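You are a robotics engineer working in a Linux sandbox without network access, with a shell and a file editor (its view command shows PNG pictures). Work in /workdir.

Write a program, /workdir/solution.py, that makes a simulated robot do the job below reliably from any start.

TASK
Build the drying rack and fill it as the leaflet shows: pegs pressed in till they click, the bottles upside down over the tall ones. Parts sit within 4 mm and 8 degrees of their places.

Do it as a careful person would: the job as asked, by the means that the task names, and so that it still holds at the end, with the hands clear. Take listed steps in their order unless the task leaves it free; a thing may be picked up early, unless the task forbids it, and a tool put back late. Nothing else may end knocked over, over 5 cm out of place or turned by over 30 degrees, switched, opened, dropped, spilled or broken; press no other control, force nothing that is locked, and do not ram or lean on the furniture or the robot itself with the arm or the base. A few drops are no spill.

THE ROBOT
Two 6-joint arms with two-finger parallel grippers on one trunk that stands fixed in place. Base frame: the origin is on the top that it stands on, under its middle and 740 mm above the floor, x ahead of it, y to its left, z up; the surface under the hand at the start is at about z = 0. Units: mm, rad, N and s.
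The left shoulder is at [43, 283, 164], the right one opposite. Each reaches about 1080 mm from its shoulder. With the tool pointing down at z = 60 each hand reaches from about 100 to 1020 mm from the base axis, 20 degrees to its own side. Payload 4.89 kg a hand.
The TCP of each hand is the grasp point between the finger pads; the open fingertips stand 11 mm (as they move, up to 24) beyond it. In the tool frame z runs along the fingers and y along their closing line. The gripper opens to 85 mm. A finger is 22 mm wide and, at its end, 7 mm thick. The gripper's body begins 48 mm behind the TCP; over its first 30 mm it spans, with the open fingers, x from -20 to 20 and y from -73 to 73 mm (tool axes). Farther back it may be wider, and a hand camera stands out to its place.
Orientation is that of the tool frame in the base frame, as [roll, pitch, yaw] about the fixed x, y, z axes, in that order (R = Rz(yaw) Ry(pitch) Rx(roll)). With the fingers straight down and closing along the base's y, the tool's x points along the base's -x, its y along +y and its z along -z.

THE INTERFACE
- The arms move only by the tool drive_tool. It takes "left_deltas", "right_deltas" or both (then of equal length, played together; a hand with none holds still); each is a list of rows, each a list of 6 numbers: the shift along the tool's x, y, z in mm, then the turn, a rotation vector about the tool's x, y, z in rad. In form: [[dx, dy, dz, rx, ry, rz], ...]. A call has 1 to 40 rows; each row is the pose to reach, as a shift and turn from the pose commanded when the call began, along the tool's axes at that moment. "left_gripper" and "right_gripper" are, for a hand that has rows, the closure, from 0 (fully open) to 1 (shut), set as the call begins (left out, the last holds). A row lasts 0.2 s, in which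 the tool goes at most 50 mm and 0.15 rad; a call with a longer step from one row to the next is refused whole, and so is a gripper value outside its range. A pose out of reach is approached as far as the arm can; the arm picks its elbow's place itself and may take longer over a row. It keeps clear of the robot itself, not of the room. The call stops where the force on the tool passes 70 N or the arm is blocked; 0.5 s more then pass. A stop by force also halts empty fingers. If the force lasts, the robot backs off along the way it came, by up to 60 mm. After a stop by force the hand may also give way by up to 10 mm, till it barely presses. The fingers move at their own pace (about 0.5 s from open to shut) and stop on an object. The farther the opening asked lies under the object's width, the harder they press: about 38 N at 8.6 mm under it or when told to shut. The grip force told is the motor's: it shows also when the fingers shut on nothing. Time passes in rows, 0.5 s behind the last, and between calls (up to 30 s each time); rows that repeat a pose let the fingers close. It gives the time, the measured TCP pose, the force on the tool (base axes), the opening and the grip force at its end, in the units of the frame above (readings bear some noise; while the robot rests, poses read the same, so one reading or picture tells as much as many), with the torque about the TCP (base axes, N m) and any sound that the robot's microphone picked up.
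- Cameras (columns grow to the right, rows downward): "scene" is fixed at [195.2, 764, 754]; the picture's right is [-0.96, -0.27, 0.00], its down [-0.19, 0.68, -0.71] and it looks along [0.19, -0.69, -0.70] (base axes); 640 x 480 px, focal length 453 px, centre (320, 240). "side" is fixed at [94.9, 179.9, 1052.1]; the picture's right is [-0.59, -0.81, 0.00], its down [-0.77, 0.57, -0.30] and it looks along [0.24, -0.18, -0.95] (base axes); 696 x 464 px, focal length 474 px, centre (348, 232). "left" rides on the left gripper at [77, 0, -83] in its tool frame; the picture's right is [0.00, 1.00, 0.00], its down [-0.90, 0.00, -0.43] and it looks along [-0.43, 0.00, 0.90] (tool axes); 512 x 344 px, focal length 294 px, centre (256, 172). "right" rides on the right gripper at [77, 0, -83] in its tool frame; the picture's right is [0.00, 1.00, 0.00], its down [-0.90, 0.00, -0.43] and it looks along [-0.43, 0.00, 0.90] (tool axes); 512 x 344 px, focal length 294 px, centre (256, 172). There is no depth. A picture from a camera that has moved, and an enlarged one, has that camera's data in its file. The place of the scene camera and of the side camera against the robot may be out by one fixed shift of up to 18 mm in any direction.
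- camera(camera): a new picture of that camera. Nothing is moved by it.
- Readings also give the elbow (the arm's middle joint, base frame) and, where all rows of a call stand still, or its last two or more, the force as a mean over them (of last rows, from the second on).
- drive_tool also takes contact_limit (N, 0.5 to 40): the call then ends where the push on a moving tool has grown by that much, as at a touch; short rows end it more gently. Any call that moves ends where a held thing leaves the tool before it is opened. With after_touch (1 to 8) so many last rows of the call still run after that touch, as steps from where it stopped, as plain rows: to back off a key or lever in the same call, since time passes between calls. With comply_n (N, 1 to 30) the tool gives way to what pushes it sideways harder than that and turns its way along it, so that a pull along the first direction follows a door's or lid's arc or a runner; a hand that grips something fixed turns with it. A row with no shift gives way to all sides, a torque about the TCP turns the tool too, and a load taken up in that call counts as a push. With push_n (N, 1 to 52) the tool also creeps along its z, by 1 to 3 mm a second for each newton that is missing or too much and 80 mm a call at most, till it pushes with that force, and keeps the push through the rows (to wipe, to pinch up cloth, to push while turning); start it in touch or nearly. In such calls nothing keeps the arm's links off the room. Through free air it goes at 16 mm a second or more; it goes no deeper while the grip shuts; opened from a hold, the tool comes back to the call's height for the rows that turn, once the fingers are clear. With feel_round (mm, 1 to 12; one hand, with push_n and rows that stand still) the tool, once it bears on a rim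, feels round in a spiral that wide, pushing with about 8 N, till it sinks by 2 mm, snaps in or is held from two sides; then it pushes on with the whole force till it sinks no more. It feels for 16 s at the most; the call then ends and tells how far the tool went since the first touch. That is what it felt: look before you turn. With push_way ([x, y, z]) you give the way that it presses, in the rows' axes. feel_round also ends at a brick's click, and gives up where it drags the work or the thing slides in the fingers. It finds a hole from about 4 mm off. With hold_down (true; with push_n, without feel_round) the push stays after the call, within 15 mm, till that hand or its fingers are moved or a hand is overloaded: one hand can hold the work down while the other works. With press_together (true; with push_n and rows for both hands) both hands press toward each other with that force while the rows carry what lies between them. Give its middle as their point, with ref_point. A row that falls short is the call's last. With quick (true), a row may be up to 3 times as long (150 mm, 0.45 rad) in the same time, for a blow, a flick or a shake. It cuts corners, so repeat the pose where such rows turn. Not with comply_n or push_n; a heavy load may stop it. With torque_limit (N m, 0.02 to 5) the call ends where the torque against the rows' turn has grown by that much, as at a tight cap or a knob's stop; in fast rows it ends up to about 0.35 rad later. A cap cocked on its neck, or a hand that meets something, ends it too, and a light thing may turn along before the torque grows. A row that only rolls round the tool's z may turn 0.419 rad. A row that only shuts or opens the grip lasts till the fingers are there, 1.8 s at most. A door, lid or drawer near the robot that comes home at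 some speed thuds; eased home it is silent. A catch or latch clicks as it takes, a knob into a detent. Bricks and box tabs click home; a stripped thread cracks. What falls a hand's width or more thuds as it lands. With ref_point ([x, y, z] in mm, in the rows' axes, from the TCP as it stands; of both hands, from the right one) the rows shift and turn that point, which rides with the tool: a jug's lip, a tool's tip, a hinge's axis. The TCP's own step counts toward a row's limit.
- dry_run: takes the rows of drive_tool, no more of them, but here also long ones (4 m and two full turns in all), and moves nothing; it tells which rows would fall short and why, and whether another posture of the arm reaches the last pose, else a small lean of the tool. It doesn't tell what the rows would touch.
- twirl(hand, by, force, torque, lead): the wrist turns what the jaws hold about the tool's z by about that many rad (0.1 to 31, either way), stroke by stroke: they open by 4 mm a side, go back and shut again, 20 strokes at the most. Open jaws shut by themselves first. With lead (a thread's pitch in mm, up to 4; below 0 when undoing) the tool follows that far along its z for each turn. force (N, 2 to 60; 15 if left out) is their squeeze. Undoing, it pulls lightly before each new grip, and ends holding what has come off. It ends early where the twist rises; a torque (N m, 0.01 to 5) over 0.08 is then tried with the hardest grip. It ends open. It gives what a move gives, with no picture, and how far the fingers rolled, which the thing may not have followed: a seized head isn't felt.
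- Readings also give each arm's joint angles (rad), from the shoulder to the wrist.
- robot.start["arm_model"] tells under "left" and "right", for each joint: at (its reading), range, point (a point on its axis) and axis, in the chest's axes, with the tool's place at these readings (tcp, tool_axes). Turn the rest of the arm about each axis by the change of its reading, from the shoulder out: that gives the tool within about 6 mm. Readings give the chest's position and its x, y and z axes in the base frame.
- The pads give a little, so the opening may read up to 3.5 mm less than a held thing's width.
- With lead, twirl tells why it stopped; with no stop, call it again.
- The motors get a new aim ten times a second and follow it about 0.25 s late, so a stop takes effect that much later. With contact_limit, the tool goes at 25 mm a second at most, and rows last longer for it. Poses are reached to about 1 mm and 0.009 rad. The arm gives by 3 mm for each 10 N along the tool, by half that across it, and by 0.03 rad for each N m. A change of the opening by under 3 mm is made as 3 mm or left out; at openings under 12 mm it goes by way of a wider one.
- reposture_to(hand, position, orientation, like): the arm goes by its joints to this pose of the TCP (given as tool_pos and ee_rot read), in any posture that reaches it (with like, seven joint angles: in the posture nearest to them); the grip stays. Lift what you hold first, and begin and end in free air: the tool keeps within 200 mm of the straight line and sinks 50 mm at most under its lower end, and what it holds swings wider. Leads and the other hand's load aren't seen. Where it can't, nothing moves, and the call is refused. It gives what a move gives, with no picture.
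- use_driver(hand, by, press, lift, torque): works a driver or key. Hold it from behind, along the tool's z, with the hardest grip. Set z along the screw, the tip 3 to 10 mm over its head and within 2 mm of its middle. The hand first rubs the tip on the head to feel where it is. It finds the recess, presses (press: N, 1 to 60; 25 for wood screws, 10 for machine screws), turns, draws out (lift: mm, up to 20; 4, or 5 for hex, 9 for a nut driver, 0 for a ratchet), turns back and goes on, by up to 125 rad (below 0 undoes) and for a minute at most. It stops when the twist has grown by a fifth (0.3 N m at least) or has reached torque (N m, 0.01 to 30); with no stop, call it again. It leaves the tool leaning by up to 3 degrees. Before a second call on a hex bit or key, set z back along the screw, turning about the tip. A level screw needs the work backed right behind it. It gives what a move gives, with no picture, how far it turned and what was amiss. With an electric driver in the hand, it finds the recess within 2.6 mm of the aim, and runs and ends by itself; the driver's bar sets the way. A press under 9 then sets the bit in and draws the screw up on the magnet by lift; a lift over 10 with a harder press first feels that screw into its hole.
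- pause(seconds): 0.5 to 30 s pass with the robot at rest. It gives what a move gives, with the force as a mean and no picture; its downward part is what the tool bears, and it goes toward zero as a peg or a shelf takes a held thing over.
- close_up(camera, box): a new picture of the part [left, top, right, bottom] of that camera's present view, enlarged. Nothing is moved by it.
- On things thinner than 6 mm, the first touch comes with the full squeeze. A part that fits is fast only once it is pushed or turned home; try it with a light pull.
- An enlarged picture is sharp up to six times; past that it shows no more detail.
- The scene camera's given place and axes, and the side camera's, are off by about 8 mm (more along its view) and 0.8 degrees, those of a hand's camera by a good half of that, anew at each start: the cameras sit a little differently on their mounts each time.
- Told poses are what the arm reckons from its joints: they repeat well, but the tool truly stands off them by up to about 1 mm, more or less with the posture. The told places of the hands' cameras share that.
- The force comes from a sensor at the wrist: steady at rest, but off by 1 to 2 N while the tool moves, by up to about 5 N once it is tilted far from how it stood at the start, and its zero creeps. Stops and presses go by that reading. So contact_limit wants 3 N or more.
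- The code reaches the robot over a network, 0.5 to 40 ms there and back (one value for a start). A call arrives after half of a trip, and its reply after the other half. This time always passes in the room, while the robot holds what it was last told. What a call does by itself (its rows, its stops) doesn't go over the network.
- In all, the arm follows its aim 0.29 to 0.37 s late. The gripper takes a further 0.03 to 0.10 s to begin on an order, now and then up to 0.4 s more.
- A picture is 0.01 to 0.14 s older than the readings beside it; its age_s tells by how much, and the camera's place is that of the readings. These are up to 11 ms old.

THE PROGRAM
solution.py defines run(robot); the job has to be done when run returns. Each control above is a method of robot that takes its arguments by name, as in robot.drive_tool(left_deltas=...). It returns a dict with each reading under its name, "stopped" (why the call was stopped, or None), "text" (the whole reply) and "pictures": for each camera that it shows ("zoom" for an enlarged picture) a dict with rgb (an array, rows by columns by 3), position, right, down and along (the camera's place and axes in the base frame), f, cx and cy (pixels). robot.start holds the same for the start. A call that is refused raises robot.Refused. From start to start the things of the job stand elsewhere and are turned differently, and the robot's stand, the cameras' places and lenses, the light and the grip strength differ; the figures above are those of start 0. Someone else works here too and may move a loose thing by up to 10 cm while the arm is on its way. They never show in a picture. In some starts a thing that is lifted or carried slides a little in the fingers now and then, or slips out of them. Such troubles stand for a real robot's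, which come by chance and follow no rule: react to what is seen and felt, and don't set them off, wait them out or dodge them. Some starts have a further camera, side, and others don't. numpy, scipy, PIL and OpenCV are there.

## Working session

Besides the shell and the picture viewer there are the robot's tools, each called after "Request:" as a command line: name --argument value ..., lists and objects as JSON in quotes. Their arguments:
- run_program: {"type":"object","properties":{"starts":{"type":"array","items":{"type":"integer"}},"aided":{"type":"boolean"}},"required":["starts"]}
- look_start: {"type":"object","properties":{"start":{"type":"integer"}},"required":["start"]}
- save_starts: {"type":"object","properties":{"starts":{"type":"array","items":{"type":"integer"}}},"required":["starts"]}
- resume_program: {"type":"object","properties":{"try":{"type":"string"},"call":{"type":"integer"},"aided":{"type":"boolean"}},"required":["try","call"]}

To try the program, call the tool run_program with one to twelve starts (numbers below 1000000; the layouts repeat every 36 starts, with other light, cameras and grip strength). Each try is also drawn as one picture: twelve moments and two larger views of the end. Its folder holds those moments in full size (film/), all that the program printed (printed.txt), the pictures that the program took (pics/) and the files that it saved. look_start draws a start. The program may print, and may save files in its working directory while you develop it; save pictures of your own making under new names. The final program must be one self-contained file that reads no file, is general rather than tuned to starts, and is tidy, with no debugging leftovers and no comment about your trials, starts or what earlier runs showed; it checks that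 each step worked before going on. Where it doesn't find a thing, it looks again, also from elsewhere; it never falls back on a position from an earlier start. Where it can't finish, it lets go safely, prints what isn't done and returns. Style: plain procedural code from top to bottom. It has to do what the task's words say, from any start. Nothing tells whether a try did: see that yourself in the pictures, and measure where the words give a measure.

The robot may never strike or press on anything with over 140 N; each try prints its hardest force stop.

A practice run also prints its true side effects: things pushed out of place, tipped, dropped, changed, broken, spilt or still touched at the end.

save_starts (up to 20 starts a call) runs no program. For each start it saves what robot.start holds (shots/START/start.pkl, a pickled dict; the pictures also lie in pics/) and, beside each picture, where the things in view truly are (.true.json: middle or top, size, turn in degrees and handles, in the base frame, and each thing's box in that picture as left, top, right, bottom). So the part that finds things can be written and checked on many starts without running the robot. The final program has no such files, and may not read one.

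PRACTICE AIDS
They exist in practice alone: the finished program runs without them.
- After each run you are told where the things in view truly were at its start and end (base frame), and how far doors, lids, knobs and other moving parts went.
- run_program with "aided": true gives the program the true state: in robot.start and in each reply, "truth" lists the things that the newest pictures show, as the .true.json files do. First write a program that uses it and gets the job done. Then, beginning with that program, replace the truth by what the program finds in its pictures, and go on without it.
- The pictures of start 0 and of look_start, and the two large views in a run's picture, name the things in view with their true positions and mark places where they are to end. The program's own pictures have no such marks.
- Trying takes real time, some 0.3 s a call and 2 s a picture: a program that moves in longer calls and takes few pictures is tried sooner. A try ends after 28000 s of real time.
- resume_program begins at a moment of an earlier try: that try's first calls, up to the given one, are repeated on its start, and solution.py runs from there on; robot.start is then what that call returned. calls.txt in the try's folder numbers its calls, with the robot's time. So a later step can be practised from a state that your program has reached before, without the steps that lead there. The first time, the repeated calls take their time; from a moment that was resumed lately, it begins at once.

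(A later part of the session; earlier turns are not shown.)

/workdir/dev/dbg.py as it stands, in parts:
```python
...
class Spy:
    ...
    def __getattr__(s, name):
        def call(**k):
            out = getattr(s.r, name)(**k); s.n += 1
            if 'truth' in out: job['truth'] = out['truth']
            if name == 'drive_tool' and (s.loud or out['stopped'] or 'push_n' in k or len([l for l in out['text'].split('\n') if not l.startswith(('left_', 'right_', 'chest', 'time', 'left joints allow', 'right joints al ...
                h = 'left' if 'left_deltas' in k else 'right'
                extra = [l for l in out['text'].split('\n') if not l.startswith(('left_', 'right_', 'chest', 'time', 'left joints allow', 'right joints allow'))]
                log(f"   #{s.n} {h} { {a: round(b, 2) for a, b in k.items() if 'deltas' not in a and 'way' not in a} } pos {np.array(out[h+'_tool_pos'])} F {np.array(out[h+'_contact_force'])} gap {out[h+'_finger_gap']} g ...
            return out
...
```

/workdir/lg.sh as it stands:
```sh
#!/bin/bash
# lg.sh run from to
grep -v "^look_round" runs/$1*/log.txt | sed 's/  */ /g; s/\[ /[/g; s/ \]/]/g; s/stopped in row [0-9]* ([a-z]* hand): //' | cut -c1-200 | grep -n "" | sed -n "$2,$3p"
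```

```bash
cd /workdir && ./lg.sh 021_start6 1 120
```

```text
1: scan v0 left {'deck': 1}
2: scan v1 right {'deck': 1}
3:take ['deck', (0, 0)] #10 t5
4: plan deck [408.91 298.67 14.88] z[0.01 0. 1.] m0.89: left put lean 0 pitch 0 grip [0. 1.8 33.18] open 16.4
5:calibrate ['left'] #10 t5
6: fit calibrate deck v[2, 3, 4, 5] [410.4 300.07 12.37] d[1.49 1.4 -2.51] 0.5deg m0.91 s1.00 [0.36 1.22 1.83 -0.26 0.12 -0.7]
7: fit calibrate deck v[2] [410.42 300.11 12.42] d[0.02 0.04 0.05] 0.2deg m0.89 s0.99 [0.36 1.22 1.83 -0.26 0.12 -0.7]
8: fit calibrate deck v[3] [410.33 300.13 12.17] d[-0.07 0.07 -0.2] 0.1deg m0.92 s0.94 [0.36 1.22 1.83 -0.26 0.12 -0.7]
9: fit calibrate deck v[4] [410.39 300.05 12.35] d[-0.01 -0.02 -0.02] 0.1deg m0.92 s0.99 [0.36 1.22 1.83 -0.26 0.12 -0.7]
10: fit calibrate deck v[5] [410.26 300.02 12.95] d[-0.14 -0.04 0.58] 0.1deg m0.91 s1.00 [0.36 1.22 1.83 -0.26 0.12 -0.7]
11: fit measure_tray tray v[6] [320.61 29.76 0.01] d[4. -1.15 0.01] 0.0deg m0.84 s1.00 
12: scan v7 left {'yellow peg': 3, 'deck': 1}
13: plan deck [410.65 299.7 11.93] z[-0. 0. 1.] m0.85: left put lean 0 pitch 0 grip [0. 1.8 33.18] open 16.4
14: scan v8 left {'yellow peg': 3, 'collar': 2, 'deck': 1}
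15: fit take deck v[9] [410.46 300.38 12.41] d[0.01 0.35 0.75] 0.3deg m0.89 s0.79 
16: fit take deck v[7, 9] [410.5 300.02 11.69] d[0.05 -0.01 0.04] 0.0deg m0.84 s0.96 
17: fit take deck v[10] [410.35 300.15 12.27] d[-0.15 0.13 0.58] 0.3deg m0.88 s0.71 
18: fit take deck v[7, 9, 10] [410.45 300. 11.8] d[-0.05 -0.01 0.11] 0.0deg m0.84 s0.96 
19: close left True err [0.55 0.13 0.18] gap 7.9 grip 42.1 F [0.1, 0.2, 0.9]
20:put ['left', (0, 0)] #58 t49
21: fit check_grip deck v[11] [320.5 29.11 140.74] d[0.35 -0.01 0.14] 0.3deg m0.89 s0.57 
22: fit find_in_hand deck v[11] [320.51 29.13 140.75] d[0.36 0. 0.14] 0.2deg m0.89 s0.57 
23: #66 left {'contact_limit': 5.0} pos [319.4 30.1 64.] F [-0.1 0. -0.5] gap 7.9 grip 41.7 | touch
24: #67 left {'push_n': 10, 'feel_round': 4} pos [317.7 30.3 56.5] F [-1.3 -0.3 2.6] gap 7.9 grip 42.1 | the left tool went since the first touch: [-1.6, 0.2, -5.9] / it sank and bears again, or is held 
25: #68 left {'push_n': 3} pos [317.8 30.2 56.5] F [-0.9 -0.4 0.2] gap 7.9 grip 42.1 | 
26: let go at [319.88 29.46 23.65] tilt 0.1 lean 0 F [-0.9, -0.4, 0.2]
27: fit is_seated deck v[12] [320.3 29.98 23.7] d[-0.31 0.22 0.08] 0.0deg m0.88 s0.79 
28: seated deck (0, 0) True
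29:checkpoint 0 call 75 time 69.0
30:calibrate ['left'] #75 t69
31: fit calibrate deck v[13, 14, 15, 16] [319.96 29.85 23.55] d[-0.65 0.09 -0.06] 0.0deg m0.90 s1.00 [0.24 0.96 2.56 -0.24 0.08 -0.65]
32: fit calibrate deck v[13] [319.93 29.92 23.53] d[-0.04 0.07 -0.02] 0.3deg m0.89 s0.94 [0.24 0.96 2.56 -0.24 0.08 -0.65]
33: fit calibrate deck v[14] [320.08 29.9 23.52] d[0.12 0.05 -0.03] 0.1deg m0.91 s0.99 [0.24 0.96 2.56 -0.24 0.08 -0.65]
34: fit calibrate deck v[15] [319.89 29.75 23.5] d[-0.07 -0.1 -0.05] 0.1deg m0.92 s0.96 [0.24 0.96 2.56 -0.24 0.08 -0.65]
35: fit calibrate deck v[16] [319.73 29.7 24.44] d[-0.23 -0.15 0.9] 0.2deg m0.87 s1.00 [0.24 0.96 2.56 -0.24 0.08 -0.65]
36:calibrate ['right'] #96 t87
37: fit calibrate deck v[17, 18, 19, 20] [319.54 29.61 23.55] d[-0.42 -0.24 -0.] 0.0deg m0.92 s1.00 [-2.32 1.75 -2.61 -0.04 0.19 -0.38]
38: fit calibrate deck v[17] [319.56 29.63 23.47] d[0.02 0.02 -0.07] 0.2deg m0.93 s0.98 [-2.32 1.75 -2.61 -0.04 0.19 -0.38]
39: fit calibrate deck v[18] [319.4 29.73 23.25] d[-0.14 0.12 -0.3] 0.1deg m0.91 s0.94 [-2.32 1.75 -2.61 -0.04 0.19 -0.38]
40: fit calibrate deck v[19] [319.51 29.61 23.43] d[-0.03 -0. -0.12] 0.1deg m0.92 s1.00 [-2.32 1.75 -2.61 -0.04 0.19 -0.38]
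41: fit calibrate deck v[20] [319.67 29.59 23.74] d[0.13 -0.02 0.19] 0.4deg m0.92 s1.00 [-2.32 1.75 -2.61 -0.04 0.19 -0.38]
42:survey [] #117 t106
43: scan v21 left {'yellow peg': 4, 'collar': 2, 'seal': 1}
44: scan v22 left {'yellow peg': 4, 'collar': 3, 'seal': 1}
45: scan v23 left {'yellow peg': 4, 'collar': 3, 'seal': 1}
46: scan v24 right {'green peg': 3, 'yellow peg': 4, 'holder': 1, 'collar': 3, 'seal': 2, 'bottle': 2, 'brush': 1}
47: scan v25 right {'green peg': 3, 'yellow peg': 4, 'holder': 1, 'collar': 3, 'seal': 2, 'bottle': 2, 'brush': 1}
48: scan v26 right {'green peg': 3, 'yellow peg': 4, 'holder': 1, 'collar': 3, 'seal': 2, 'bottle': 2, 'brush': 1}
49: scan v27 right {'green peg': 3, 'yellow peg': 4, 'holder': 1, 'collar': 3, 'seal': 2, 'bottle': 2, 'brush': 1}
50: scan v28 left {'green peg': 3, 'yellow peg': 4, 'holder': 1, 'collar': 3, 'seal': 2, 'bottle': 2, 'brush': 1}
51: scan v29 right {'green peg': 3, 'yellow peg': 4, 'holder': 1, 'collar': 3, 'seal': 2, 'bottle': 2, 'brush': 1}
52: scan v30 right {'green peg': 3, 'yellow peg': 4, 'holder': 1, 'collar': 3, 'seal': 2, 'bottle': 2, 'brush': 1}
53: scan v31 left {'green peg': 3, 'yellow peg': 4, 'holder': 1, 'collar': 3, 'seal': 2, 'bottle': 2, 'brush': 1}
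54: scan v32 left {'green peg': 3, 'yellow peg': 4, 'holder': 1, 'collar': 2, 'seal': 2, 'bottle': 3, 'brush': 1}
55:checkpoint surveyed call 177 time 150.0
56:take ['green peg', (40, 84)] #177 t150
57: plan green peg [229.28 -140.24 54.77] z[-0. 0. -1.] m0.82: right hand over lean 0 pitch 180 grip [-0. 0. 16.2] open 20.2
58: scan v33 right {'green peg': 3, 'yellow peg': 4, 'holder': 1, 'collar': 2, 'seal': 2, 'bottle': 3, 'brush': 1}
59: upended green peg
60: plan green peg [229.62 -139.52 51.12] z[0.01 0.01 1.] m0.73: right put lean 1 pitch 0 grip [0. 0. 6.2] open 20.2
61: scan v34 right {'green peg': 3, 'yellow peg': 4, 'holder': 1, 'collar': 2, 'seal': 2, 'bottle': 3, 'brush': 1}
62: fit take green peg v[35] [228.99 -140.14 52.38] d[-0.6 -0.37 1.16] 0.2deg m0.90 s0.96 
63: fit take green peg v[33, 35] [229.58 -139.84 51.26] d[-0.01 -0.07 0.03] 0.0deg m0.87 s0.96 
64: fit take green peg v[36] [228.79 -140.41 51.9] d[-0.79 -0.56 0.65] 0.4deg m0.91 s0.94 
65: fit take green peg v[33, 35, 36] [229.55 -139.89 50.93] d[-0.03 -0.04 -0.33] 0.1deg m0.87 s0.96 
66: close right True err [-0.23 -0.38 -0.58] gap 12.8 grip 42.0 F [0.6, 0.0, 0.6]
67:put ['right', (40, 84)] #193 t173
68: fit check_grip green peg v[37] [359.72 113.94 182.43] d[-0.14 -0.18 -0.] 0.8deg m0.84 s0.34 
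69: fit refit_deck deck v[38] [319.32 29.73 23.55] d[-0.22 0.12 0.01] 0.0deg m0.90 s0.59 
70: #205 right {'contact_limit': 5.0} pos [359.2 114.3 80.1] F [0.7 0.2 0.5] gap 12.8 grip 42.2 | touch
71: #206 right {'push_n': 10} pos [359.1 114.5 78.3] F [-1.2 -1.7 10.] gap 12.8 grip 41.3 | 
72: #207 right {'push_n': 17} pos [359.6 114.3 73.8] F [0. 0.2 12.5] gap 12.8 grip 42.1 | heard: snap
73: #208 right {'push_n': 14} pos [359.4 114.5 73.7] F [1.4 -1.4 13.9] gap 12.8 grip 42.0 | 
74: #209 right {'push_n': 3} pos [358.3 114.5 73.5] F [1.6 0.3 3.] gap 12.8 grip 41.7 | 
75: let go at [358.12 114.32 66.73] tilt 0.1 lean 0 F [1.6, 0.3, 3.0]
76:checkpoint 1 call 212 time 196.9
77:take ['green peg', (40, 26)] #212 t197
78: plan green peg [229.5 -194.89 51.55] z[0. 0. 1.] m0.88: right put lean 0 pitch 0 grip [0. 0. 6.2] open 20.2
79: scan v39 right {'green peg': 2, 'yellow peg': 4, 'holder': 1, 'collar': 2, 'seal': 2, 'bottle': 3, 'brush': 1}
80: plan green peg [229.37 -194.84 50.91] z[0.01 -0. 1.] m0.93: right put lean 0 pitch 0 grip [0. 0. 6.2] open 20.2
81: scan v40 right {'green peg': 2, 'yellow peg': 4, 'holder': 1, 'collar': 2, 'seal': 2, 'bottle': 3, 'brush': 1}
82: fit take green peg v[41] [228.85 -195.07 52.07] d[-0.49 -0.32 1.04] 0.2deg m0.93 s0.96 
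83: fit take green peg v[34, 39, 41] [229.3 -194.79 51.05] d[-0.04 -0.04 0.01] 0.1deg m0.92 s0.96 
84: fit take green peg v[42] [228.76 -195.27 52.03] d[-0.53 -0.48 0.98] 0.2deg m0.89 s0.94 
85: fit take green peg v[34, 39, 41, 42] [229.31 -194.83 50.98] d[0.02 -0.04 -0.08] 0.0deg m0.91 s0.96 
86: close right True err [-0.41 0.04 -0.33] gap 12.8 grip 41.8 F [0.1, -0.4, 0.1]
87:put ['right', (40, 26)] #229 t219
88: fit check_grip green peg v[43] [360.23 55.84 183.02] d[-0.25 0.01 -0.16] 0.8deg m0.77 s0.30 
89: fit refit_deck deck v[44] [318.58 29.95 23.56] d[-0.75 0.22 0.01] 0.0deg m0.88 s0.71 
90: #241 right {'contact_limit': 5.0} pos [359. 56.4 80.7] F [0.2 0.3 0.5] gap 12.8 grip 42.2 | touch
91: #242 right {'push_n': 10} pos [359.2 56.6 80.6] F [-1.7 -1.5 10.2] gap 12.8 grip 41.5 | 
92: #243 right {'push_n': 10, 'feel_round': 4} pos [357.7 55.4 78.9] F [0.2 2. 4.4] gap 12.8 grip 41.9 | the right tool went since the first touch: [-1.6, -1.0, -1.7]
93: #244 right {'push_n': 3} pos [357.2 54.4 79.] F [0. 0.3 2.8] gap 12.8 grip 41.8 | 
94:!! Trouble: the green peg does not go into its place. #245
95:survey [] #245 t253
96: scan v45 left {'green peg': 1, 'yellow peg': 4, 'holder': 1, 'collar': 2, 'seal': 2, 'bottle': 3, 'brush': 1}
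97:put ['right', (40, 26)] #250 t254
98: fit check_grip green peg v[46] [358.23 56.73 183.02] d[-0.1 0.13 -0.06] 0.8deg m0.76 s0.31 
99: fit find_in_hand green peg v[46, 47] [359.07 57.45 182.66] d[0.64 0.85 -0.42] 1.3deg m0.65 s0.26 
100: fit refit_deck deck v[48] [322.92 30.08 23.57] d[4.35 0.13 0.01] 0.0deg m0.51 s0.70 
101: #261 right {'contact_limit': 5.0} pos [362.9 55.4 87.6] F [0.5 0.4 1.1] gap 12.8 grip 42.1 | touch
102: #262 right {'push_n': 10} pos [363. 55.5 87.5] F [-1.2 -1.7 10.1] gap 12.8 grip 42.5 | 
103: #263 right {'push_n': 10, 'feel_round': 4} pos [360.9 51.3 83.8] F [3.9 -3.4 7.8] gap 12.8 grip 41.6 | the right tool went since the first touch: [-2.0, -4.3, -3.9]
104: #264 right {'push_n': 3} pos [360.6 51.8 83.8] F [3.8 -2.3 3.3] gap 12.8 grip 41.5 | 
105:!! Trouble: the green peg does not go into its place. #265
106:survey [] #265 t286
107: scan v49 left {'green peg': 1, 'yellow peg': 4, 'holder': 1, 'collar': 2, 'seal': 2, 'bottle': 3, 'brush': 1}
108:put ['right', (40, 26)] #270 t288
109: fit check_grip green peg v[50] [361.43 55.32 183.04] d[0.77 0.84 0.96] 3.3deg m0.61 s0.26 
110: fit find_in_hand green peg v[50, 51] [359.01 52.57 182.21] d[-1.76 -1.8 0.13] 10.2deg m0.78 s0.43 
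111:!! Trouble: the green peg has slid in the right hand. #274
112:put ['right', (40, 26)] #274 t292
113: fit check_grip green peg v[52] [372.54 64.78 181.87] d[-0.61 -0.66 0.15] 0.1deg m0.88 s0.44 
114: fit refit_deck deck v[53] [328.17 29.05 23.57] d[5.24 -1.03 0.] 0.0deg m0.47 s0.76 
115: #286 right {'contact_limit': 5.0} pos [365.4 57.9 86.1] F [0.3 0.2 1.4] gap 12.8 grip 41.9 | touch
116: #287 right {'push_n': 10} pos [365.6 58.1 85.9] F [-1.7 -2. 11.1] gap 12.8 grip 41.7 | 
117: #288 right {'push_n': 10, 'feel_round': 4} pos [369.9 61.1 84.1] F [-1.7 -3.6 10.4] gap 12.8 grip 41.6 | the right tool went since the first touch: [4.4, 2.9, -2.0]
118: #289 right {'push_n': 3} pos [370.1 61.3 84.2] F [-1.2 -2.4 3.1] gap 12.8 grip 42.1 | 
119:!! Trouble: the green peg does not go into its place. #290
120:survey [] #290 t324
```

View /workdir/runs/021_start6/film.png

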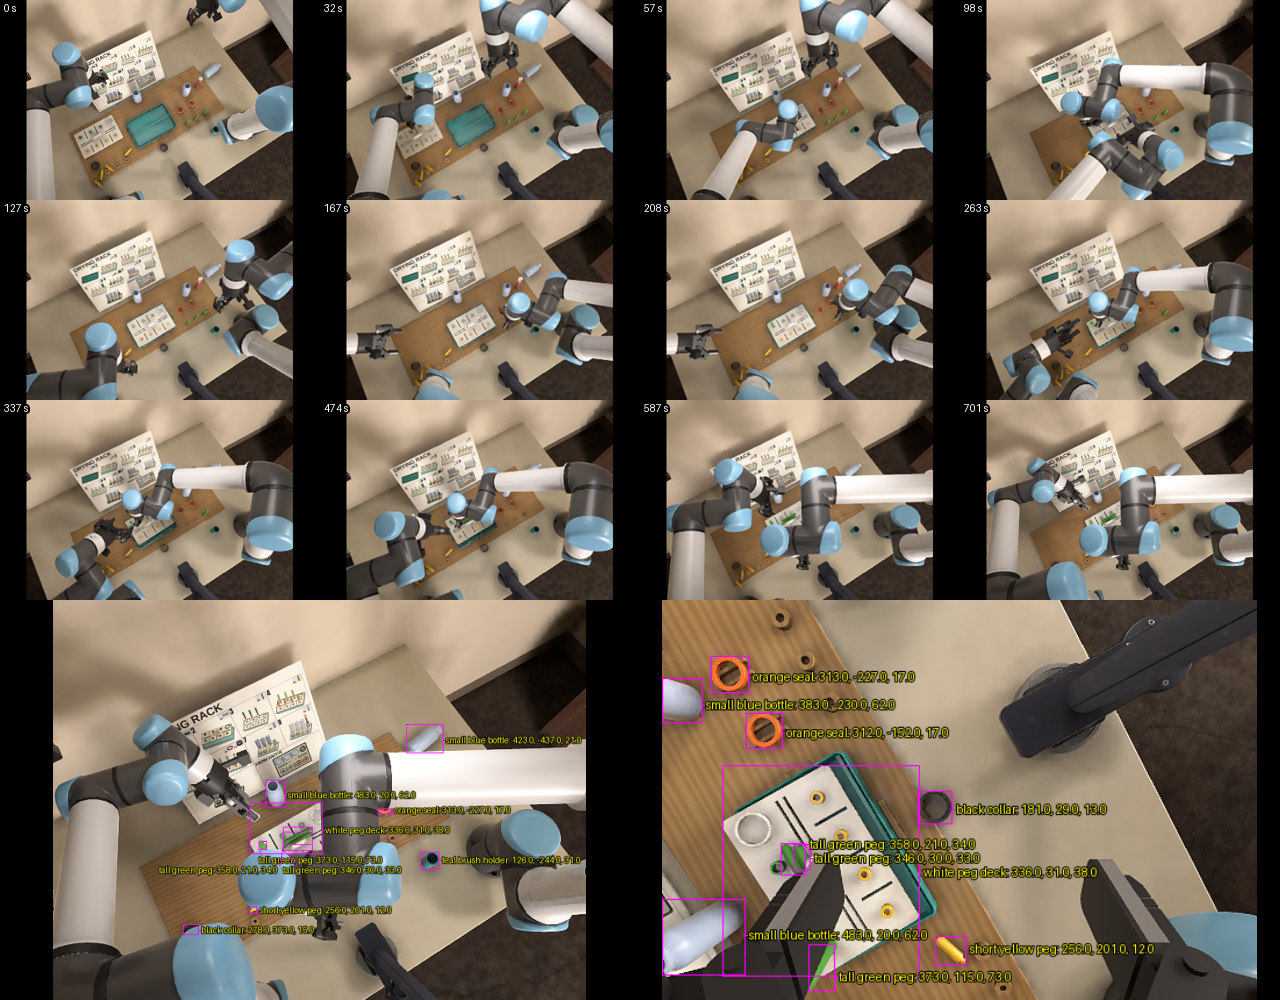

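```bash
cd /workdir && grep -n "!!" runs/021_start4/log.txt | head; n=$(grep -n "checkpoint 9" runs/021_start4/log.txt | cut -d: -f1); ./lg.sh 021_start4 $((n-30)) $((n+60))
```

```text
511:!! Trouble: the collar is no longer where it was. #573
525:!! Trouble: the collar is no longer where it was. #591
578:!! Trouble: the right arm fell short of its goal. #647
593:!! Trouble: the right arm fell short of its goal. #662
608:!! Trouble: the right arm fell short of its goal. #677
623:!! Trouble: the right arm fell short of its goal. #692
638:!! Trouble: the right arm fell short of its goal. #707
653:!! Trouble: the right arm fell short of its goal. #722
668:!! Trouble: the right arm fell short of its goal. #737
683:!! Trouble: the right arm fell short of its goal. #752
533: plan collar [293.23 288.42 15.11] z[-0.02 -0.02 1.] m0.78: left put lean 2 pitch 0 grip [0. 0. 14.47] open 47.4
534: #602 left {'left_gripper': 0.44} pos [292.3 286.4 144.6] F [-0.4 -1.1 -0.1] gap 47.2 grip 0.1 | head pan, tilt: [0.293, 1.183]
535: scan v102 left {'collar': 2, 'seal': 2, 'bottle': 3, 'brush': 1}
536: fit take collar v[103] [293.24 288.86 14.23] d[-0.18 -0.02 -0.01] 0.3deg m0.81 s1.00 
537: fit take collar v[100, 101, 103] [293.13 288.57 14.93] d[-0.29 -0.31 0.69] 0.4deg m0.79 s1.00 
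538: #608 left {'contact_limit': 5.0} pos [292.2 288.2 75.4] F [-0.5 -0.6 -0.1] gap 47.2 grip 0.1 | head pan, tilt: [0.293, 1.183]
539: fit take collar v[104] [293.68 288.96 13.94] d[0.55 0.39 -0.99] 0.1deg m0.81 s1.00 
540: fit take collar v[100, 101, 103, 104] [293.19 288.59 14.83] d[0.06 0.02 -0.1] 0.2deg m0.79 s1.00 
541: #610 left {} pos [293.1 288.4 76.4] F [-0.8 -0.5 -0.2] gap 47.2 grip 0.1 | head pan, tilt: [0.293, 1.183]
542: #611 left {} pos [293. 288.4 75.4] F [-0.4 -0.6 0.] gap 47.2 grip 0.0 | head pan, tilt: [0.293, 1.183]
543: #612 left {} pos [293.2 288.4 75.4] F [-0.4 -0.3 0.2] gap 47.2 grip 0.1 | head pan, tilt: [0.293, 1.183]
544: #613 left {} pos [293.6 287.5 76.2] F [-0.8 -0.6 -0.1] gap 47.2 grip 0.1 | head pan, tilt: [0.293, 1.183]
545: #614 left {'contact_limit': 5.0} pos [292.4 288.2 30.1] F [-0.5 -0.5 0.2] gap 47.2 grip 0.1 | head pan, tilt: [0.293, 1.183]
546: #615 left {'left_gripper': 0.62} pos [292.3 288.2 29.4] F [-0.1 -0.5 0.5] gap 38.4 grip 28.7 | head pan, tilt: [0.293, 1.183]
547: close left True err [0.48 0.41 -0.12] gap 38.4 grip 28.7 F [-0.1, -0.5, 0.5]
548: #616 left {} pos [290.9 287.1 144.5] F [-0.7 -0.5 -0.3] gap 38.4 grip 27.9 | head pan, tilt: [0.293, 1.183]
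549:put ['left', (-42, 81)] #616 t877
550: #617 left {} pos [274.9 209.2 163.1] F [-0.6 0.1 0.2] gap 38.4 grip 27.6 | head pan, tilt: [0.293, 1.183]
551: fit check_grip collar v[105] [275.82 209.64 147.22] d[0.47 0.14 -1.29] 0.2deg m0.89 s0.71 
552: fit refit_deck deck v[106] [316.91 128.83 23.55] d[-0.81 0.33 -0.01] 0.0deg m0.65 s0.55 
553: #623 left {} pos [274.6 209.1 109.3] F [-0.5 -0.9 0.1] gap 38.4 grip 27.6 | head pan, tilt: [0.293, 1.183]
554: #624 left {} pos [274.6 209.1 109.3] F [-0.8 -0.5 0.3] gap 38.4 grip 27.8 | head pan, tilt: [0.293, 1.183]
555: #625 left {'contact_limit': 5.0} pos [274.2 209.7 46.6] F [-0.6 -0.9 0.6] gap 38.0 grip 27.6 | head pan, tilt: [0.293, 1.183] / touch
556: let go at [274.69 209.88 32.01] tilt 0.4 lean 0 F [-0.6, -0.9, 0.6]
557: #626 left {'left_gripper': 0.44} pos [274.2 209.7 46.6] F [-0.8 -0.7 0.] gap 47.2 grip 0.0 | head pan, tilt: [0.293, 1.183]
558: #627 left {'contact_limit': 15} pos [273.8 209.5 108.5] F [-0.7 -0.4 -0.3] gap 47.2 grip 0.0 | head pan, tilt: [0.293, 1.183]
559: #628 left {} pos [274. 210.1 162.] F [-0.5 -0.5 -0.1] gap 47.2 grip 0.1 | head pan, tilt: [0.293, 1.183]
560: fit refit_deck deck v[107] [317. 128.79 23.54] d[0.09 -0.03 -0.01] 0.0deg m0.70 s0.61 
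561: fit is_seated collar v[107] [274.18 209.74 32.53] d[-0.58 0.08 -0.03] 0.0deg m0.74 s0.95 
562: seated collar (-42, 81) True
563:checkpoint 9 call 632 time 892.3
564:take ['collar', (-42, 27)] #632 t892
565: plan collar [181.35 451.98 12.05] z[-0.18 -0.02 0.98] m0.70: right put lean 21 pitch 30 grip [2.5 0. 17.8] open 47.4
566: #633 left {} pos [429.3 411.9 350.1] F [-0.7 -0.7 -0.2] gap 47.2 grip 0.1 | head pan, tilt: [0.293, 1.183]
567: #634 right {'right_gripper': 0.0} pos [217.8 427.3 138.3] F [-0.3 0.2 -0.6] gap 85.2 grip 0.0 | head pan, tilt: [0.293, 1.183]
568: scan v108 right {'collar': 1, 'seal': 2, 'bottle': 3, 'brush': 1}
569: plan collar [181.52 450.99 12.58] z[-0.18 -0.01 0.98] m0.71: right put lean 21 pitch 30 grip [2.5 0. 17.8] open 47.4
570: #639 right {'right_gripper': 0.44} pos [202.8 441.9 141.5] F [-0.1 -0.6 -0.5] gap 47.2 grip 0.0 | head pan, tilt: [0.293, 1.183]
571: scan v109 right {'collar': 1, 'seal': 2, 'bottle': 3, 'brush': 1}
572: fit take collar v[110] [180.78 451.12 11.38] d[-0.56 -0.02 -0.7] 0.7deg m0.85 s1.00 
573: fit take collar v[108, 110] [181.38 450.97 12.23] d[0.05 -0.17 0.15] 0.2deg m0.81 s1.00 
574: #645 right {'contact_limit': 5.0} pos [184.4 448.9 92.6] F [0.1 -0.7 -0.2] gap 47.2 grip 0.1 | right hand out of reach, approached as far as the arm can: row 14 (row 14: the arm would meet the robot'
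575: fit take collar v[111] [180.72 451.28 11.4] d[-0.67 0.31 -0.83] 0.3deg m0.80 s1.00 
576: fit take collar v[108, 110, 111] [181.26 451.06 12.04] d[-0.12 0.1 -0.19] 0.1deg m0.82 s1.00 
577: #647 right {} pos [184.4 448.9 92.8] F [0.1 -0.8 -0.1] gap 47.2 grip 0.0 | right hand out of reach, approached as far as the arm can: row 1 (row 1: the arm would meet the robot's body; short by 17.0 
578:!! Trouble: the right arm fell short of its goal. #647
579: #648 right {'contact_limit': 15} pos [205. 439.9 191.2] F [-0.2 -0.7 -0.4] gap 47.2 grip 0.1 | right hand out of reach, approached as far as the arm can: row 25 (row 25: the arm would meet the other 
580:take ['collar', (-42, 27)] #648 t919
581: plan collar [181.26 451.06 12.04] z[-0.17 -0.01 0.99] m0.82: right put lean 21 pitch 30 grip [2.5 0. 17.8] open 47.4
582: #649 right {'right_gripper': 0.0} pos [212.1 432.8 140.6] F [0. -0.9 -1.1] gap 85.2 grip 0.0 | head pan, tilt: [0.293, 1.183]
583: scan v112 right {'collar': 1, 'seal': 2, 'bottle': 3, 'brush': 1}
584: plan collar [180.74 451.23 11.32] z[-0.17 -0.01 0.99] m0.81: right put lean 21 pitch 30 grip [1.5 0. 19.07] open 47.4
585: #654 right {'right_gripper': 0.44} pos [203.8 442.3 141.4] F [0.2 -1.4 -0.5] gap 47.2 grip 0.0 | head pan, tilt: [0.293, 1.183]
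586: scan v113 right {'collar': 1, 'seal': 2, 'bottle': 3, 'brush': 1}
587: fit take collar v[114] [180.39 451.32 11.06] d[-0.17 0.04 0.01] 0.1deg m0.86 s1.00 
588: fit take collar v[111, 112, 114] [180.58 451.26 11.2] d[0.02 -0.02 0.15] 0.0deg m0.84 s1.00 
589: #660 right {'contact_limit': 5.0} pos [185.4 448.9 92.2] F [-0.1 -0.9 -0.9] gap 47.2 grip 0.1 | right hand out of reach, approached as far as the arm can: row 14 (row 14: the arm would meet the robot
590: fit take collar v[115] [180.47 451.31 11.24] d[-0.11 0.05 0.03] 0.2deg m0.81 s0.97 
591: fit take collar v[111, 112, 114, 115] [180.61 451.25 11.3] d[0.03 -0.01 0.09] 0.1deg m0.83 s1.00 
592: #662 right {} pos [185.4 448.9 92.4] F [0. -1.1 -0.8] gap 47.2 grip 0.0 | right hand out of reach, approached as far as the arm can: row 1 (row 1: the arm would meet the robot's body; short by 16.0 m
593:!! Trouble: the right arm fell short of its goal. #662
594: #663 right {'contact_limit': 15} pos [205.1 441. 187.4] F [-0.3 -0.7 -0.1] gap 47.2 grip 0.1 | right hand out of reach, approached as far as the arm can: row 24 (row 24: the arm would meet the other 
595:take ['collar', (-42, 27)] #663 t934
596: plan collar [180.61 451.25 11.3] z[-0.17 -0.01 0.99] m0.83: right put lean 21 pitch 30 grip [1.5 0. 19.07] open 47.4
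597: #664 right {'right_gripper': 0.0} pos [211.1 433.4 139.6] F [-0.1 -0.3 0.] gap 85.2 grip 0.1 | head pan, tilt: [0.293, 1.183]
598: scan v116 right {'collar': 1, 'seal': 2, 'bottle': 3, 'brush': 1}
599: plan collar [180.66 451.32 11.4] z[-0.17 -0.01 0.99] m0.81: right put lean 21 pitch 30 grip [1.5 0. 19.07] open 47.4
600: #669 right {'right_gripper': 0.44} pos [203.8 441.8 141.2] F [-0.1 -1.2 -0.3] gap 47.2 grip 0.0 | head pan, tilt: [0.293, 1.183]
601: scan v117 right {'collar': 1, 'seal': 2, 'bottle': 3, 'brush': 1}
602: fit take collar v[118] [180.54 451.3 10.96] d[-0.09 -0.11 -0.05] 0.1deg m0.86 s1.00 
603: fit take collar v[115, 116, 118] [180.77 451.24 11.45] d[0.15 -0.17 0.44] 0.2deg m0.82 s1.00 
604: #675 right {'contact_limit': 5.0} pos [185.6 449. 91.6] F [0.7 -1.2 -0.3] gap 47.2 grip 0.2 | right hand out of reach, approached as far as the arm can: row 14 (row 14: the arm would meet the robot's
605: fit take collar v[119] [180.42 451.13 11.32] d[-0.35 -0.1 -0.14] 0.0deg m0.81 s0.96 
606: fit take collar v[115, 116, 118, 119] [180.77 451.19 11.53] d[-0. -0.04 0.08] 0.1deg m0.82 s1.00 
607: #677 right {} pos [185.6 449. 91.7] F [0.7 -1.4 -0.2] gap 47.2 grip 0.0 | right hand out of reach, approached as far as the arm can: row 1 (row 1: the arm would meet the robot's body; short by 15.0 m
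608:!! Trouble: the right arm fell short of its goal. #677
609: #678 right {'contact_limit': 15} pos [204.8 440.8 187.9] F [0.2 -0.4 0.] gap 47.2 grip 0.0 | right hand out of reach, approached as far as the arm can: row 25 (row 25: the arm would meet the other ar
610:take ['collar', (-42, 27)] #678 t950
611: plan collar [180.77 451.19 11.53] z[-0.17 -0. 0.99] m0.82: right put lean 21 pitch 30 grip [3.5 0. 19.53] open 47.4
612: #679 right {'right_gripper': 0.0} pos [211.8 433.2 140.1] F [0. -1. -0.1] gap 85.2 grip 0.0 | head pan, tilt: [0.293, 1.183]
613: scan v120 right {'collar': 1, 'seal': 2, 'bottle': 3, 'brush': 1}
614: plan collar [180.96 451.09 11.83] z[-0.17 -0.01 0.99] m0.80: right put lean 21 pitch 30 grip [2.5 0. 17.8] open 47.4
615: #684 right {'right_gripper': 0.44} pos [202.4 441.5 141.4] F [-0.3 -0.7 -0.5] gap 47.2 grip 0.2 | head pan, tilt: [0.293, 1.183]
616: scan v121 right {'collar': 1, 'seal': 2, 'bottle': 3, 'brush': 1}
617: fit take collar v[122] [180.5 451.32 11.07] d[-0.23 -0.04 -0.17] 0.2deg m0.86 s1.00 
618: fit take collar v[119, 120, 122] [180.84 451.18 11.61] d[0.11 -0.18 0.38] 0.2deg m0.82 s1.00 
619: #690 right {'contact_limit': 5.0} pos [185.7 449.8 92.7] F [0. 0. -0.2] gap 47.2 grip 0.0 | right hand out of reach, approached as far as the arm can: row 14 (row 14: the arm would meet the robot's b
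620: fit take collar v[123] [180.54 451.25 11.06] d[-0.3 0.07 -0.55] 0.5deg m0.81 s0.98 
621: fit take collar v[119, 120, 122, 123] [180.7 451.21 11.38] d[-0.14 0.03 -0.24] 0.1deg m0.82 s1.00 
622: #692 right {} pos [185.7 449.7 92.8] F [0.3 -0.4 -0.2] gap 47.2 grip 0.0 | right hand out of reach, approached as far as the arm can: row 1 (row 1: the arm would meet the robot's body; short by 17.0 
623:!! Trouble: the right arm fell short of its goal. #692
```

```bash
cd /workdir && grep -n "!!" runs/021_start13/log.txt runs/021_start3/log.txt
```

```text
runs/021_start13/log.txt:212:!! Trouble: there is no free way for the right arm. #460
runs/021_start13/log.txt:215:!! Trouble: row 1 steps farther than a row can; nothing moved. #461
runs/021_start13/log.txt:224:!! Trouble: there is no free way for the right arm. #479
runs/021_start13/log.txt:319:!! Trouble: the seal lies otherwise than it seemed. #668
runs/021_start13/log.txt:434:!! Trouble: the brush does not go into its place. #923
runs/021_start13/log.txt:440:!! Trouble: the brush has slid in the right hand. #932
runs/021_start13/log.txt:445:!! Trouble: the brush does not go into its place. #945
runs/021_start13/log.txt:451:!! Trouble: the brush has slid in the right hand. #954
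runs/021_start13/log.txt:490:!! The rack is built and filled. #976
runs/021_start3/log.txt:164:!! Trouble: the yellow peg was missed by the fingers. #408
runs/021_start3/log.txt:419:!! Trouble: the brush is no longer where it was. #933
runs/021_start3/log.txt:477:!! The rack is built and filled. #990
```

```bash
cd /workdir && sed -i "s/'left joints allow', 'right joints allow'/'left joints allow', 'right joints allow', 'head pan'/g" dev/dbg.py; sed -n '574p;577p;579p' runs/021_start4/log.txt; echo; sed -n 195,240p runs/021_start13/log.txt | cut -c1-330
```

```text
   #645 right {'contact_limit': 5.0} pos [184.4 448.9  92.6] F [ 0.1 -0.7 -0.2] gap 47.2 grip 0.1 | right hand out of reach, approached as far as the arm can: row 14 (row 14: the arm would meet the robot's body; short by 5.0 mm and 0.0 rad) / head pan, tilt: [0.293, 1.183]
   #647 right {} pos [184.4 448.9  92.8] F [ 0.1 -0.8 -0.1] gap 47.2 grip 0.0 | right hand out of reach, approached as far as the arm can: row 1 (row 1: the arm would meet the robot's body; short by 17.0 mm and 0.0 rad) / head pan, tilt: [0.293, 1.183]
   #648 right {'contact_limit': 15} pos [205.  439.9 191.2] F [-0.2 -0.7 -0.4] gap 47.2 grip 0.1 | right hand out of reach, approached as far as the arm can: row 25 (row 25: the arm would meet the other arm; short by 4.0 mm and 0.0 rad) / head pan, tilt: [0.293, 1.183]

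   fit refit_deck deck v[71] [316.46  79.09  23.54] d[ 0.76  0.53 -0.  ] 0.0deg m0.82 s0.77 
   #439 right {'contact_limit': 5.0} pos [274.9  52.5  83.5] F [-0.4  0.1  0.6] gap 12.4 grip 28.8 | stopped in row 7 (right hand): touch
   #440 right {'push_n': 10} pos [274.7  52.7  83.5] F [ 0.6 -1.4  8. ] gap 12.4 grip 29.0 | 
   #441 right {'push_n': 10, 'feel_round': 4} pos [274.8  52.8  81.4] F [-0.5 -2.9 10.7] gap 12.4 grip 28.3 | the right tool went since the first touch: [-0.1, 0.3, -2.1]
   #442 right {'push_n': 3} pos [274.3  52.9  81.5] F [ 0.3 -0.2  3.2] gap 12.4 grip 28.8 | 
   #443 right {'push_n': 17} pos [274.3  53.4  80.6] F [-1.  -3.5 18.1] gap 12.4 grip 29.0 | 
   #444 right {'push_n': 24} pos [274.3  53.4  79.6] F [-1.8 -2.1 23.1] gap 12.4 grip 29.4 | 
   #445 right {'push_n': 31} pos [274.7  53.4  77.1] F [-2.  -2.5 27.8] gap 12.4 grip 28.9 | 
   #446 right {'push_n': 38} pos [275.5  53.1  67.5] F [ 1.4 -1.5 31.7] gap 12.8 grip 28.8 | heard: snap
   #447 right {'push_n': 14} pos [274.5  52.9  67.6] F [ 3.7  0.  14.6] gap 12.8 grip 28.9 | 
   #448 right {'push_n': 3} pos [272.1  51.6  67.7] F [1.3 2.1 3.3] gap 12.8 grip 28.5 | 
   let go at [272.18  51.57  38.01] tilt 0.4 lean 1 F [1.3, 2.1, 3.3]
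checkpoint 6 call 451 time 585.1
take ['yellow peg', (-42, -81)] #451 t585
  plan yellow peg [252.2  426.2   12.91] z[-0.59 -0.81  0.01] m0.94: right hand over lean 1 pitch 90 grip [15.    0.   19.19] open 21.0
  scan v72 right {'yellow peg': 1, 'holder': 1, 'collar': 2, 'seal': 2, 'bottle': 3, 'brush': 1}
  plan yellow peg [252.26 426.24  12.21] z[-0.59 -0.81 -0.01] m0.92: right hand over lean 1 pitch 90 grip [12.    0.   19.19] open 21.0
!! Trouble: there is no free way for the right arm. #460
take ['yellow peg', (-42, -81)] #460 t603
  plan yellow peg [252.26 426.24  12.21] z[-0.59 -0.81 -0.01] m0.92: right hand over lean 1 pitch 90 grip [12.    0.   19.19] open 21.0
!! Trouble: row 1 steps farther than a row can; nothing moved. #461
take ['yellow peg', (-42, -81)] #461 t612
  plan yellow peg [252.26 426.24  12.21] z[-0.59 -0.81 -0.01] m0.92: right hand over lean 1 pitch 90 grip [12.    0.   19.19] open 21.0
  scan v73 right {'yellow peg': 1, 'holder': 1, 'collar': 2, 'seal': 2, 'bottle': 3, 'brush': 1}
  plan yellow peg [253.05 425.87  13.73] z[-0.58 -0.82  0.01] m0.89: left hand over lean 25 pitch 115 grip [ 5.44  0.   24.73] open 21.0
  scan v74 left {'yellow peg': 1, 'holder': 1, 'collar': 2, 'seal': 2, 'bottle': 3, 'brush': 1}
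  plan yellow peg [252.45 426.56  12.83] z[-0.59 -0.81 -0.01] m0.89: right hand over lean 1 pitch 90 grip [12.    0.   19.19] open 21.0
  scan v75 right {'yellow peg': 1, 'holder': 1, 'collar': 2, 'seal': 2, 'bottle': 3, 'brush': 1}
  plan yellow peg [252.47 426.61  12.76] z[-0.59 -0.81 -0.01] m0.90: right hand over lean 1 pitch 90 grip [12.    0.   19.19] open 21.0
!! Trouble: there is no free way for the right arm. #479
take ['yellow peg', (-42, -81)] #479 t634
  plan yellow peg [252.47 426.61  12.76] z[-0.59 -0.81 -0.01] m0.90: right hand over lean 1 pitch 90 grip [12.    0.   19.19] open 21.0
  scan v76 right {'yellow peg': 1, 'holder': 1, 'collar': 2, 'seal': 2, 'bottle': 3, 'brush': 1}
  plan yellow peg [253.43 425.92  14.23] z[-0.58 -0.81  0.  ] m0.92: right hand over lean 0 pitch 90 grip [ 9.    0.   19.19] open 21.0
  scan v77 right {'yellow peg': 1, 'holder': 1, 'collar': 2, 'seal': 2, 'bottle': 3, 'brush': 1}
   fit take yellow peg v[78] [252.2  426.13  12.33] d[-0.12 -0.33  0.07] 1.0deg m0.90 s1.00 
   fit take yellow peg v[75, 76, 78] [252.38 426.42  12.48] d[ 0.06 -0.04  0.22] 0.1deg m0.87 s1.00 
   fit take yellow peg v[79] [251.97 426.    12.68] d[-0.41 -0.42  0.2 ] 0.8deg m0.89 s1.00 
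   fit take yellow peg v[75, 76, 78, 79] [252.29 426.39  12.33] d[-0.1  -0.03 -0.15] 0.2deg m0.86 s1.00 
   close right True err [-0.12  0.37  0.17] gap 12.8 grip 28.4 F [-0.7, 0.5, 0.5]
hand_over ['right'] #500 t668
   fit find_in_hand yellow peg v[80, 81] [ 328.35 -157.21  281.19] d[0.17 0.65 0.63] 1.1deg m0.81 s0.60 
   close left True err [ 0.35 -0.05  0.12] gap 12.4 grip 29.0 F [-0.4, -1.1, -0.1]
put ['left', (-42, -81)] #509 t687
   fit check_grip yellow peg v[82] [275.78  -0.72 163.64] d[-0.22  0.17 -0.09] 0.7deg m0.75 s0.39 
   fit refit_deck deck v[83] [316.87  78.51  23.53] d[ 0.4  -0.58 -0.  ] 0.0deg m0.81 s0.74 
```

```bash
cd /workdir && ./lg.sh 021_start13 405 490; ./lg.sh 021_start3 150 175
```

```text
405: fit take bottle v[143] [574.68 -261.81 21.42] d[-0.01 -0.1 0.58] 0.7deg m0.79 s1.00 
406: fit take bottle v[132, 140, 142, 143] [574.69 -261.74 20.88] d[-0.01 -0.03 0.04] 0.1deg m0.82 s1.00 
407: close right True err [-0.44 -0.29 -0.38] gap 42.4 grip 17.3 F [0.1, 0.4, 1.9]
408:hand_over ['right'] #857 t1171
409: fit find_in_hand bottle v[144, 145] [346.2 -192.63 275.68] d[0.27 -0. -0.32] 0.2deg m0.78 s0.72 
410: close left True err [-0.41 -0.15 -1.43] gap 41.2 grip 15.8 F [0.0, 0.2, 1.7]
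411:put ['left', (40, -32)] #870 t1194
412: fit check_grip bottle v[146] [357.19 45.12 199.48] d[-0.01 -1.07 -0.24] 0.8deg m0.64 s0.38 
413: fit refit_deck deck v[147] [316.79 78.89 23.56] d[0.35 0.04 -0.] 0.0deg m0.74 s0.33 
414: #882 left {'contact_limit': 5.0} pos [357.1 45.3 102.5] F [0.5 -0.7 1.2] gap 40.8 grip 14.5 | touch
415: let go at [357.14 45.65 80.23] tilt 0.2 lean 0 F [0.5, -0.7, 1.2]
416: fit refit_deck deck v[148] [316.59 79.12 23.56] d[-0.2 0.23 0.] 0.0deg m0.61 s0.34 
417: fit is_seated bottle v[148] [357.12 45.37 79.56] d[0.55 -1.71 0.01] 0.0deg m0.72 s0.98 
418: seated bottle (40, -32) True
419:checkpoint 15 call 889 time 1217.6
420:take ['brush', (40, -85)] #889 t1218
421: plan brush [380.77 -257.35 79.97] z[0.01 -0.02 1.] m0.61: right put lean 1 pitch 0 grip [0. 0. 35.98] open 29.5
422: scan v149 right {'brush': 1}
423: plan brush [380.18 -255.72 81.2] z[-0. -0. 1.] m0.66: right put lean 0 pitch 0 grip [0. 0. 35.98] open 29.5
424: scan v150 right {'brush': 1}
425: fit take brush v[151] [378.8 -255.93 81.09] d[-0.79 -0.1 -0.69] 0.3deg m0.74 s0.87 
426: fit take brush v[132, 149, 151] [380.17 -255.83 81.28] d[0.57 0. -0.5] 0.1deg m0.66 s0.88 
427: fit take brush v[152] [380.04 -255.87 80.91] d[-0.13 -0.04 -0.37] 0.4deg m0.68 s0.87 
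428: fit take brush v[132, 149, 151, 152] [380.2 -255.83 81.31] d[0.03 0. 0.02] 0.0deg m0.66 s0.88 
429: close right True err [0.83 0.26 0.48] gap 22.0 grip 27.7 F [-0.3, 0.1, 0.8]
430:put ['right', (40, -85)] #909 t1241
431: fit check_grip brush v[153] [356.92 -5.76 205.98] d[-0.96 -0.25 -0.72] 1.7deg m0.66 s0.73 
432: fit refit_deck deck v[154] [315.48 78.73 23.56] d[-1.11 -0.39 0.] 0.0deg m0.81 s0.29 
433: #922 right {'contact_limit': 5.0} pos [355.6 -6.3 137.6] F [-0.3 -0.1 0.8] gap 22.0 grip 27.4 | touch
434:!! Trouble: the brush does not go into its place. #923
435:survey [] #923 t1261
436: scan v155 left {'brush': 1}
437:put ['right', (40, -85)] #928 t1263
438: fit check_grip brush v[156] [355.63 -5.67 206.72] d[-0.09 0.23 0.22] 1.1deg m0.71 s0.71 
439: fit find_in_hand brush v[156, 157] [355.84 -5.26 203.92] d[0.12 0.64 -2.68] 1.2deg m0.72 s0.69 
440:!! Trouble: the brush has slid in the right hand. #932
441:put ['right', (40, -85)] #932 t1269
442: fit check_grip brush v[158] [354.84 -6.77 205.6] d[-0.75 -0.28 -0.35] 2.3deg m0.72 s0.71 
443: fit refit_deck deck v[159] [315.8 78.48 23.56] d[0.32 -0.25 0.] 0.0deg m0.78 s0.22 
444: #944 right {'contact_limit': 5.0} pos [355.6 -7.4 137.5] F [-0.5 0.4 1.] gap 22.0 grip 27.8 | touch
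445:!! Trouble: the brush does not go into its place. #945
446:survey [] #945 t1283
447: scan v160 left {'brush': 1}
448:put ['right', (40, -85)] #950 t1286
449: fit check_grip brush v[161] [354.61 -6.78 205.86] d[-0.72 -0.24 -0.39] 2.4deg m0.70 s0.71 
450: fit find_in_hand brush v[161, 162] [355.31 -6.04 201.25] d[-0.03 0.5 -5.01] 0.4deg m0.71 s0.69 
451:!! Trouble: the brush has slid in the right hand. #954
452:put ['right', (40, -85)] #954 t1294
453: fit check_grip brush v[163] [354.47 -7.28 205.75] d[-1.06 -0.22 -0.61] 0.6deg m0.79 s0.69 
454: fit refit_deck deck v[164] [315.61 78.71 23.57] d[-0.18 0.23 0.] 0.0deg m0.82 s0.28 
455: #962 right {'contact_limit': 5.0} pos [355.2 -8.2 137.7] F [0.1 0. 1.6] gap 22.0 grip 27.7 | touch
456: let go at [357.03 -6.24 94.57] tilt 0.1 lean 1 F [0.1, 0.0, 1.6]
457: fit refit_deck deck v[165] [315.61 78.6 23.57] d[-0. -0.11 0.] 0.0deg m0.75 s0.26 
458: fit is_seated brush v[165] [355.81 -7.04 90.58] d[-0.08 -0.77 0.01] 0.0deg m0.73 s0.55 
459: seated brush (40, -85) True
460:checkpoint 16 call 969 time 1308.7
461:inspect [] #969 t1309
462: fit refit_deck deck v[166] [316.51 79.52 23.57] d[0.9 0.92 -0.] 0.0deg m0.81 s0.26 
463: fit is_seated holder v[166] [357.02 -5.76 54.32] d[0.72 -0.18 0.] 0.0deg m0.84 s0.33 
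464: seated holder (40, -85) True
465: fit refit_deck deck v[166] [316.52 79.53 23.57] d[0.01 0.01 -0.] 0.0deg m0.83 s0.25 
466: fit is_seated collar v[166] [274.71 161.43 32.57] d[-0.03 0.78 0.01] 0.0deg m0.72 s0.97 
467: seated collar (-42, 81) True
468: fit refit_deck deck v[166] [316.52 79.53 23.56] d[0. 0. -0.] 0.0deg m0.83 s0.25 
469: fit is_seated collar v[166] [274.67 106.26 32.58] d[0.07 -0.38 0.01] 0.0deg m0.75 s0.95 
470: seated collar (-42, 27) True
471: fit refit_deck deck v[166] [316.52 79.53 23.56] d[-0. 0. -0.] 0.0deg m0.83 s0.25 
472: fit is_seated seal v[166] [274.46 53.52 26.58] d[0.01 0.87 0.] 0.0deg m0.89 s0.89 
473: seated seal (-42, -27) True
474: fit refit_deck deck v[166] [316.52 79.53 23.56] d[0. -0. -0.] 0.0deg m0.83 s0.25 
475: fit is_seated seal v[166] [274.37 -0.82 26.57] d[0.06 0.54 -0.] 0.0deg m0.89 s0.87 
476: seated seal (-42, -81) True
477: fit refit_deck deck v[166] [316.52 79.53 23.56] d[-0. -0. -0.] 0.0deg m0.83 s0.25 
478: fit is_seated bottle v[166] [356.33 163.84 79.56] d[-0.43 0.42 0.] 0.0deg m0.81 s1.00 
479: seated bottle (40, 84) True
480: fit refit_deck deck v[166] [316.52 79.53 23.56] d[-0. 0. -0.] 0.0deg m0.83 s0.25 
481: fit is_seated bottle v[166] [356.42 104.77 79.55] d[-0.18 -0.65 -0.01] 0.0deg m0.78 s1.00 
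482: seated bottle (40, 26) True
483: fit refit_deck deck v[166] [316.52 79.53 23.56] d[0. -0. -0.] 0.0deg m0.83 s0.25 
484: fit is_seated bottle v[166] [356.58 46.37 79.55] d[0.13 -1.05 -0.] 0.0deg m0.78 s0.82 
485: seated bottle (40, -32) True
486: fit refit_deck deck v[166] [316.52 79.53 23.56] d[-0. 0. -0.] 0.0deg m0.83 s0.25 
487: fit is_seated brush v[166] [356.58 -6.38 90.55] d[0.27 -0.8 0.] 0.0deg m0.54 s0.52 
488: seated brush (40, -85) True
489:clear_hands [] #974 t1311
490:!! The rack is built and filled. #976
150: #380 right {'push_n': 14} pos [277.2 59.9 56.1] F [-3.1 1.8 12.6] gap 12.8 grip 29.5 | 
151: #381 right {'push_n': 3} pos [278.3 60.1 56.3] F [-2.1 -0.3 3.8] gap 12.8 grip 29.8 | 
152: let go at [278.09 60.1 23.51] tilt 0.4 lean 1 F [-2.1, -0.3, 3.8]
153:checkpoint 4 call 384 time 481.9
154:take ['yellow peg', (-42, 27)] #384 t482
155: plan yellow peg [174.08 281.45 6.64] z[0.34 0.94 -0.01] m0.63: right hand over lean 12 pitch 102 grip [-5.87 0. 22.44] open 21.0
156: scan v64 right {'yellow peg': 3, 'holder': 1, 'collar': 3, 'seal': 2, 'bottle': 3, 'brush': 1}
157: plan yellow peg [175.04 280.87 6.99] z[0.32 0.95 -0.03] m0.80: right hand over lean 10 pitch 102 grip [-5.87 0. 22.44] open 21.0
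158: scan v65 right {'yellow peg': 3, 'holder': 1, 'collar': 3, 'seal': 2, 'bottle': 3, 'brush': 1}
159: fit take yellow peg v[66] [174.29 281.13 6.12] d[0. 0. 0.07] 0.1deg m0.93 s1.00 
160: fit take yellow peg v[38, 64, 66] [174.37 281.16 6.16] d[0.08 0.03 0.1] 0.3deg m0.81 s1.00 
161: fit take yellow peg v[67] [174.17 280.65 6.] d[-0.2 -0.5 -0.16] 0.2deg m0.93 s1.00 
162: fit take yellow peg v[38, 64, 66, 67] [174.31 281.05 6.01] d[-0.06 -0.1 -0.15] 0.1deg m0.83 s1.00 
163: close right False err [0.08 0.38 0.45] gap 0.0 grip 23.1 F [-0.8, -0.5, -0.1]
164:!! Trouble: the yellow peg was missed by the fingers. #408
165:survey [] #409 t531
166: scan v68 left {'yellow peg': 3, 'holder': 1, 'collar': 3, 'seal': 2, 'bottle': 3, 'brush': 1}
167:take ['yellow peg', (-42, 27)] #416 t545
168: plan yellow peg [238.48 316.17 12.88] z[-0.92 -0.4 -0.] m0.75: right hand over lean 0 pitch 90 grip [15. 0. 19.19] open 21.0
169: scan v69 right {'yellow peg': 3, 'holder': 1, 'collar': 3, 'seal': 2, 'bottle': 3, 'brush': 1}
170: plan yellow peg [238.66 316.87 11.43] z[-0.92 -0.4 0.01] m0.79: right hand over lean 0 pitch 90 grip [18. 0. 20.19] open 21.0
171: scan v70 right {'yellow peg': 3, 'holder': 1, 'collar': 3, 'seal': 2, 'bottle': 3, 'brush': 1}
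172: fit take yellow peg v[71] [238.49 316.18 12.51] d[-0.37 -0.17 0.53] 0.7deg m0.92 s1.00 
173: fit take yellow peg v[69, 71] [238.73 316.27 12.03] d[-0.12 -0.09 0.05] 0.2deg m0.92 s1.00 
174: fit take yellow peg v[72] [238.31 315.75 12.43] d[-0.43 -0.51 0.4] 1.5deg m0.93 s1.00 
175: fit take yellow peg v[69, 71, 72] [238.61 316.04 12.25] d[-0.13 -0.22 0.21] 0.1deg m0.88 s1.00 
```

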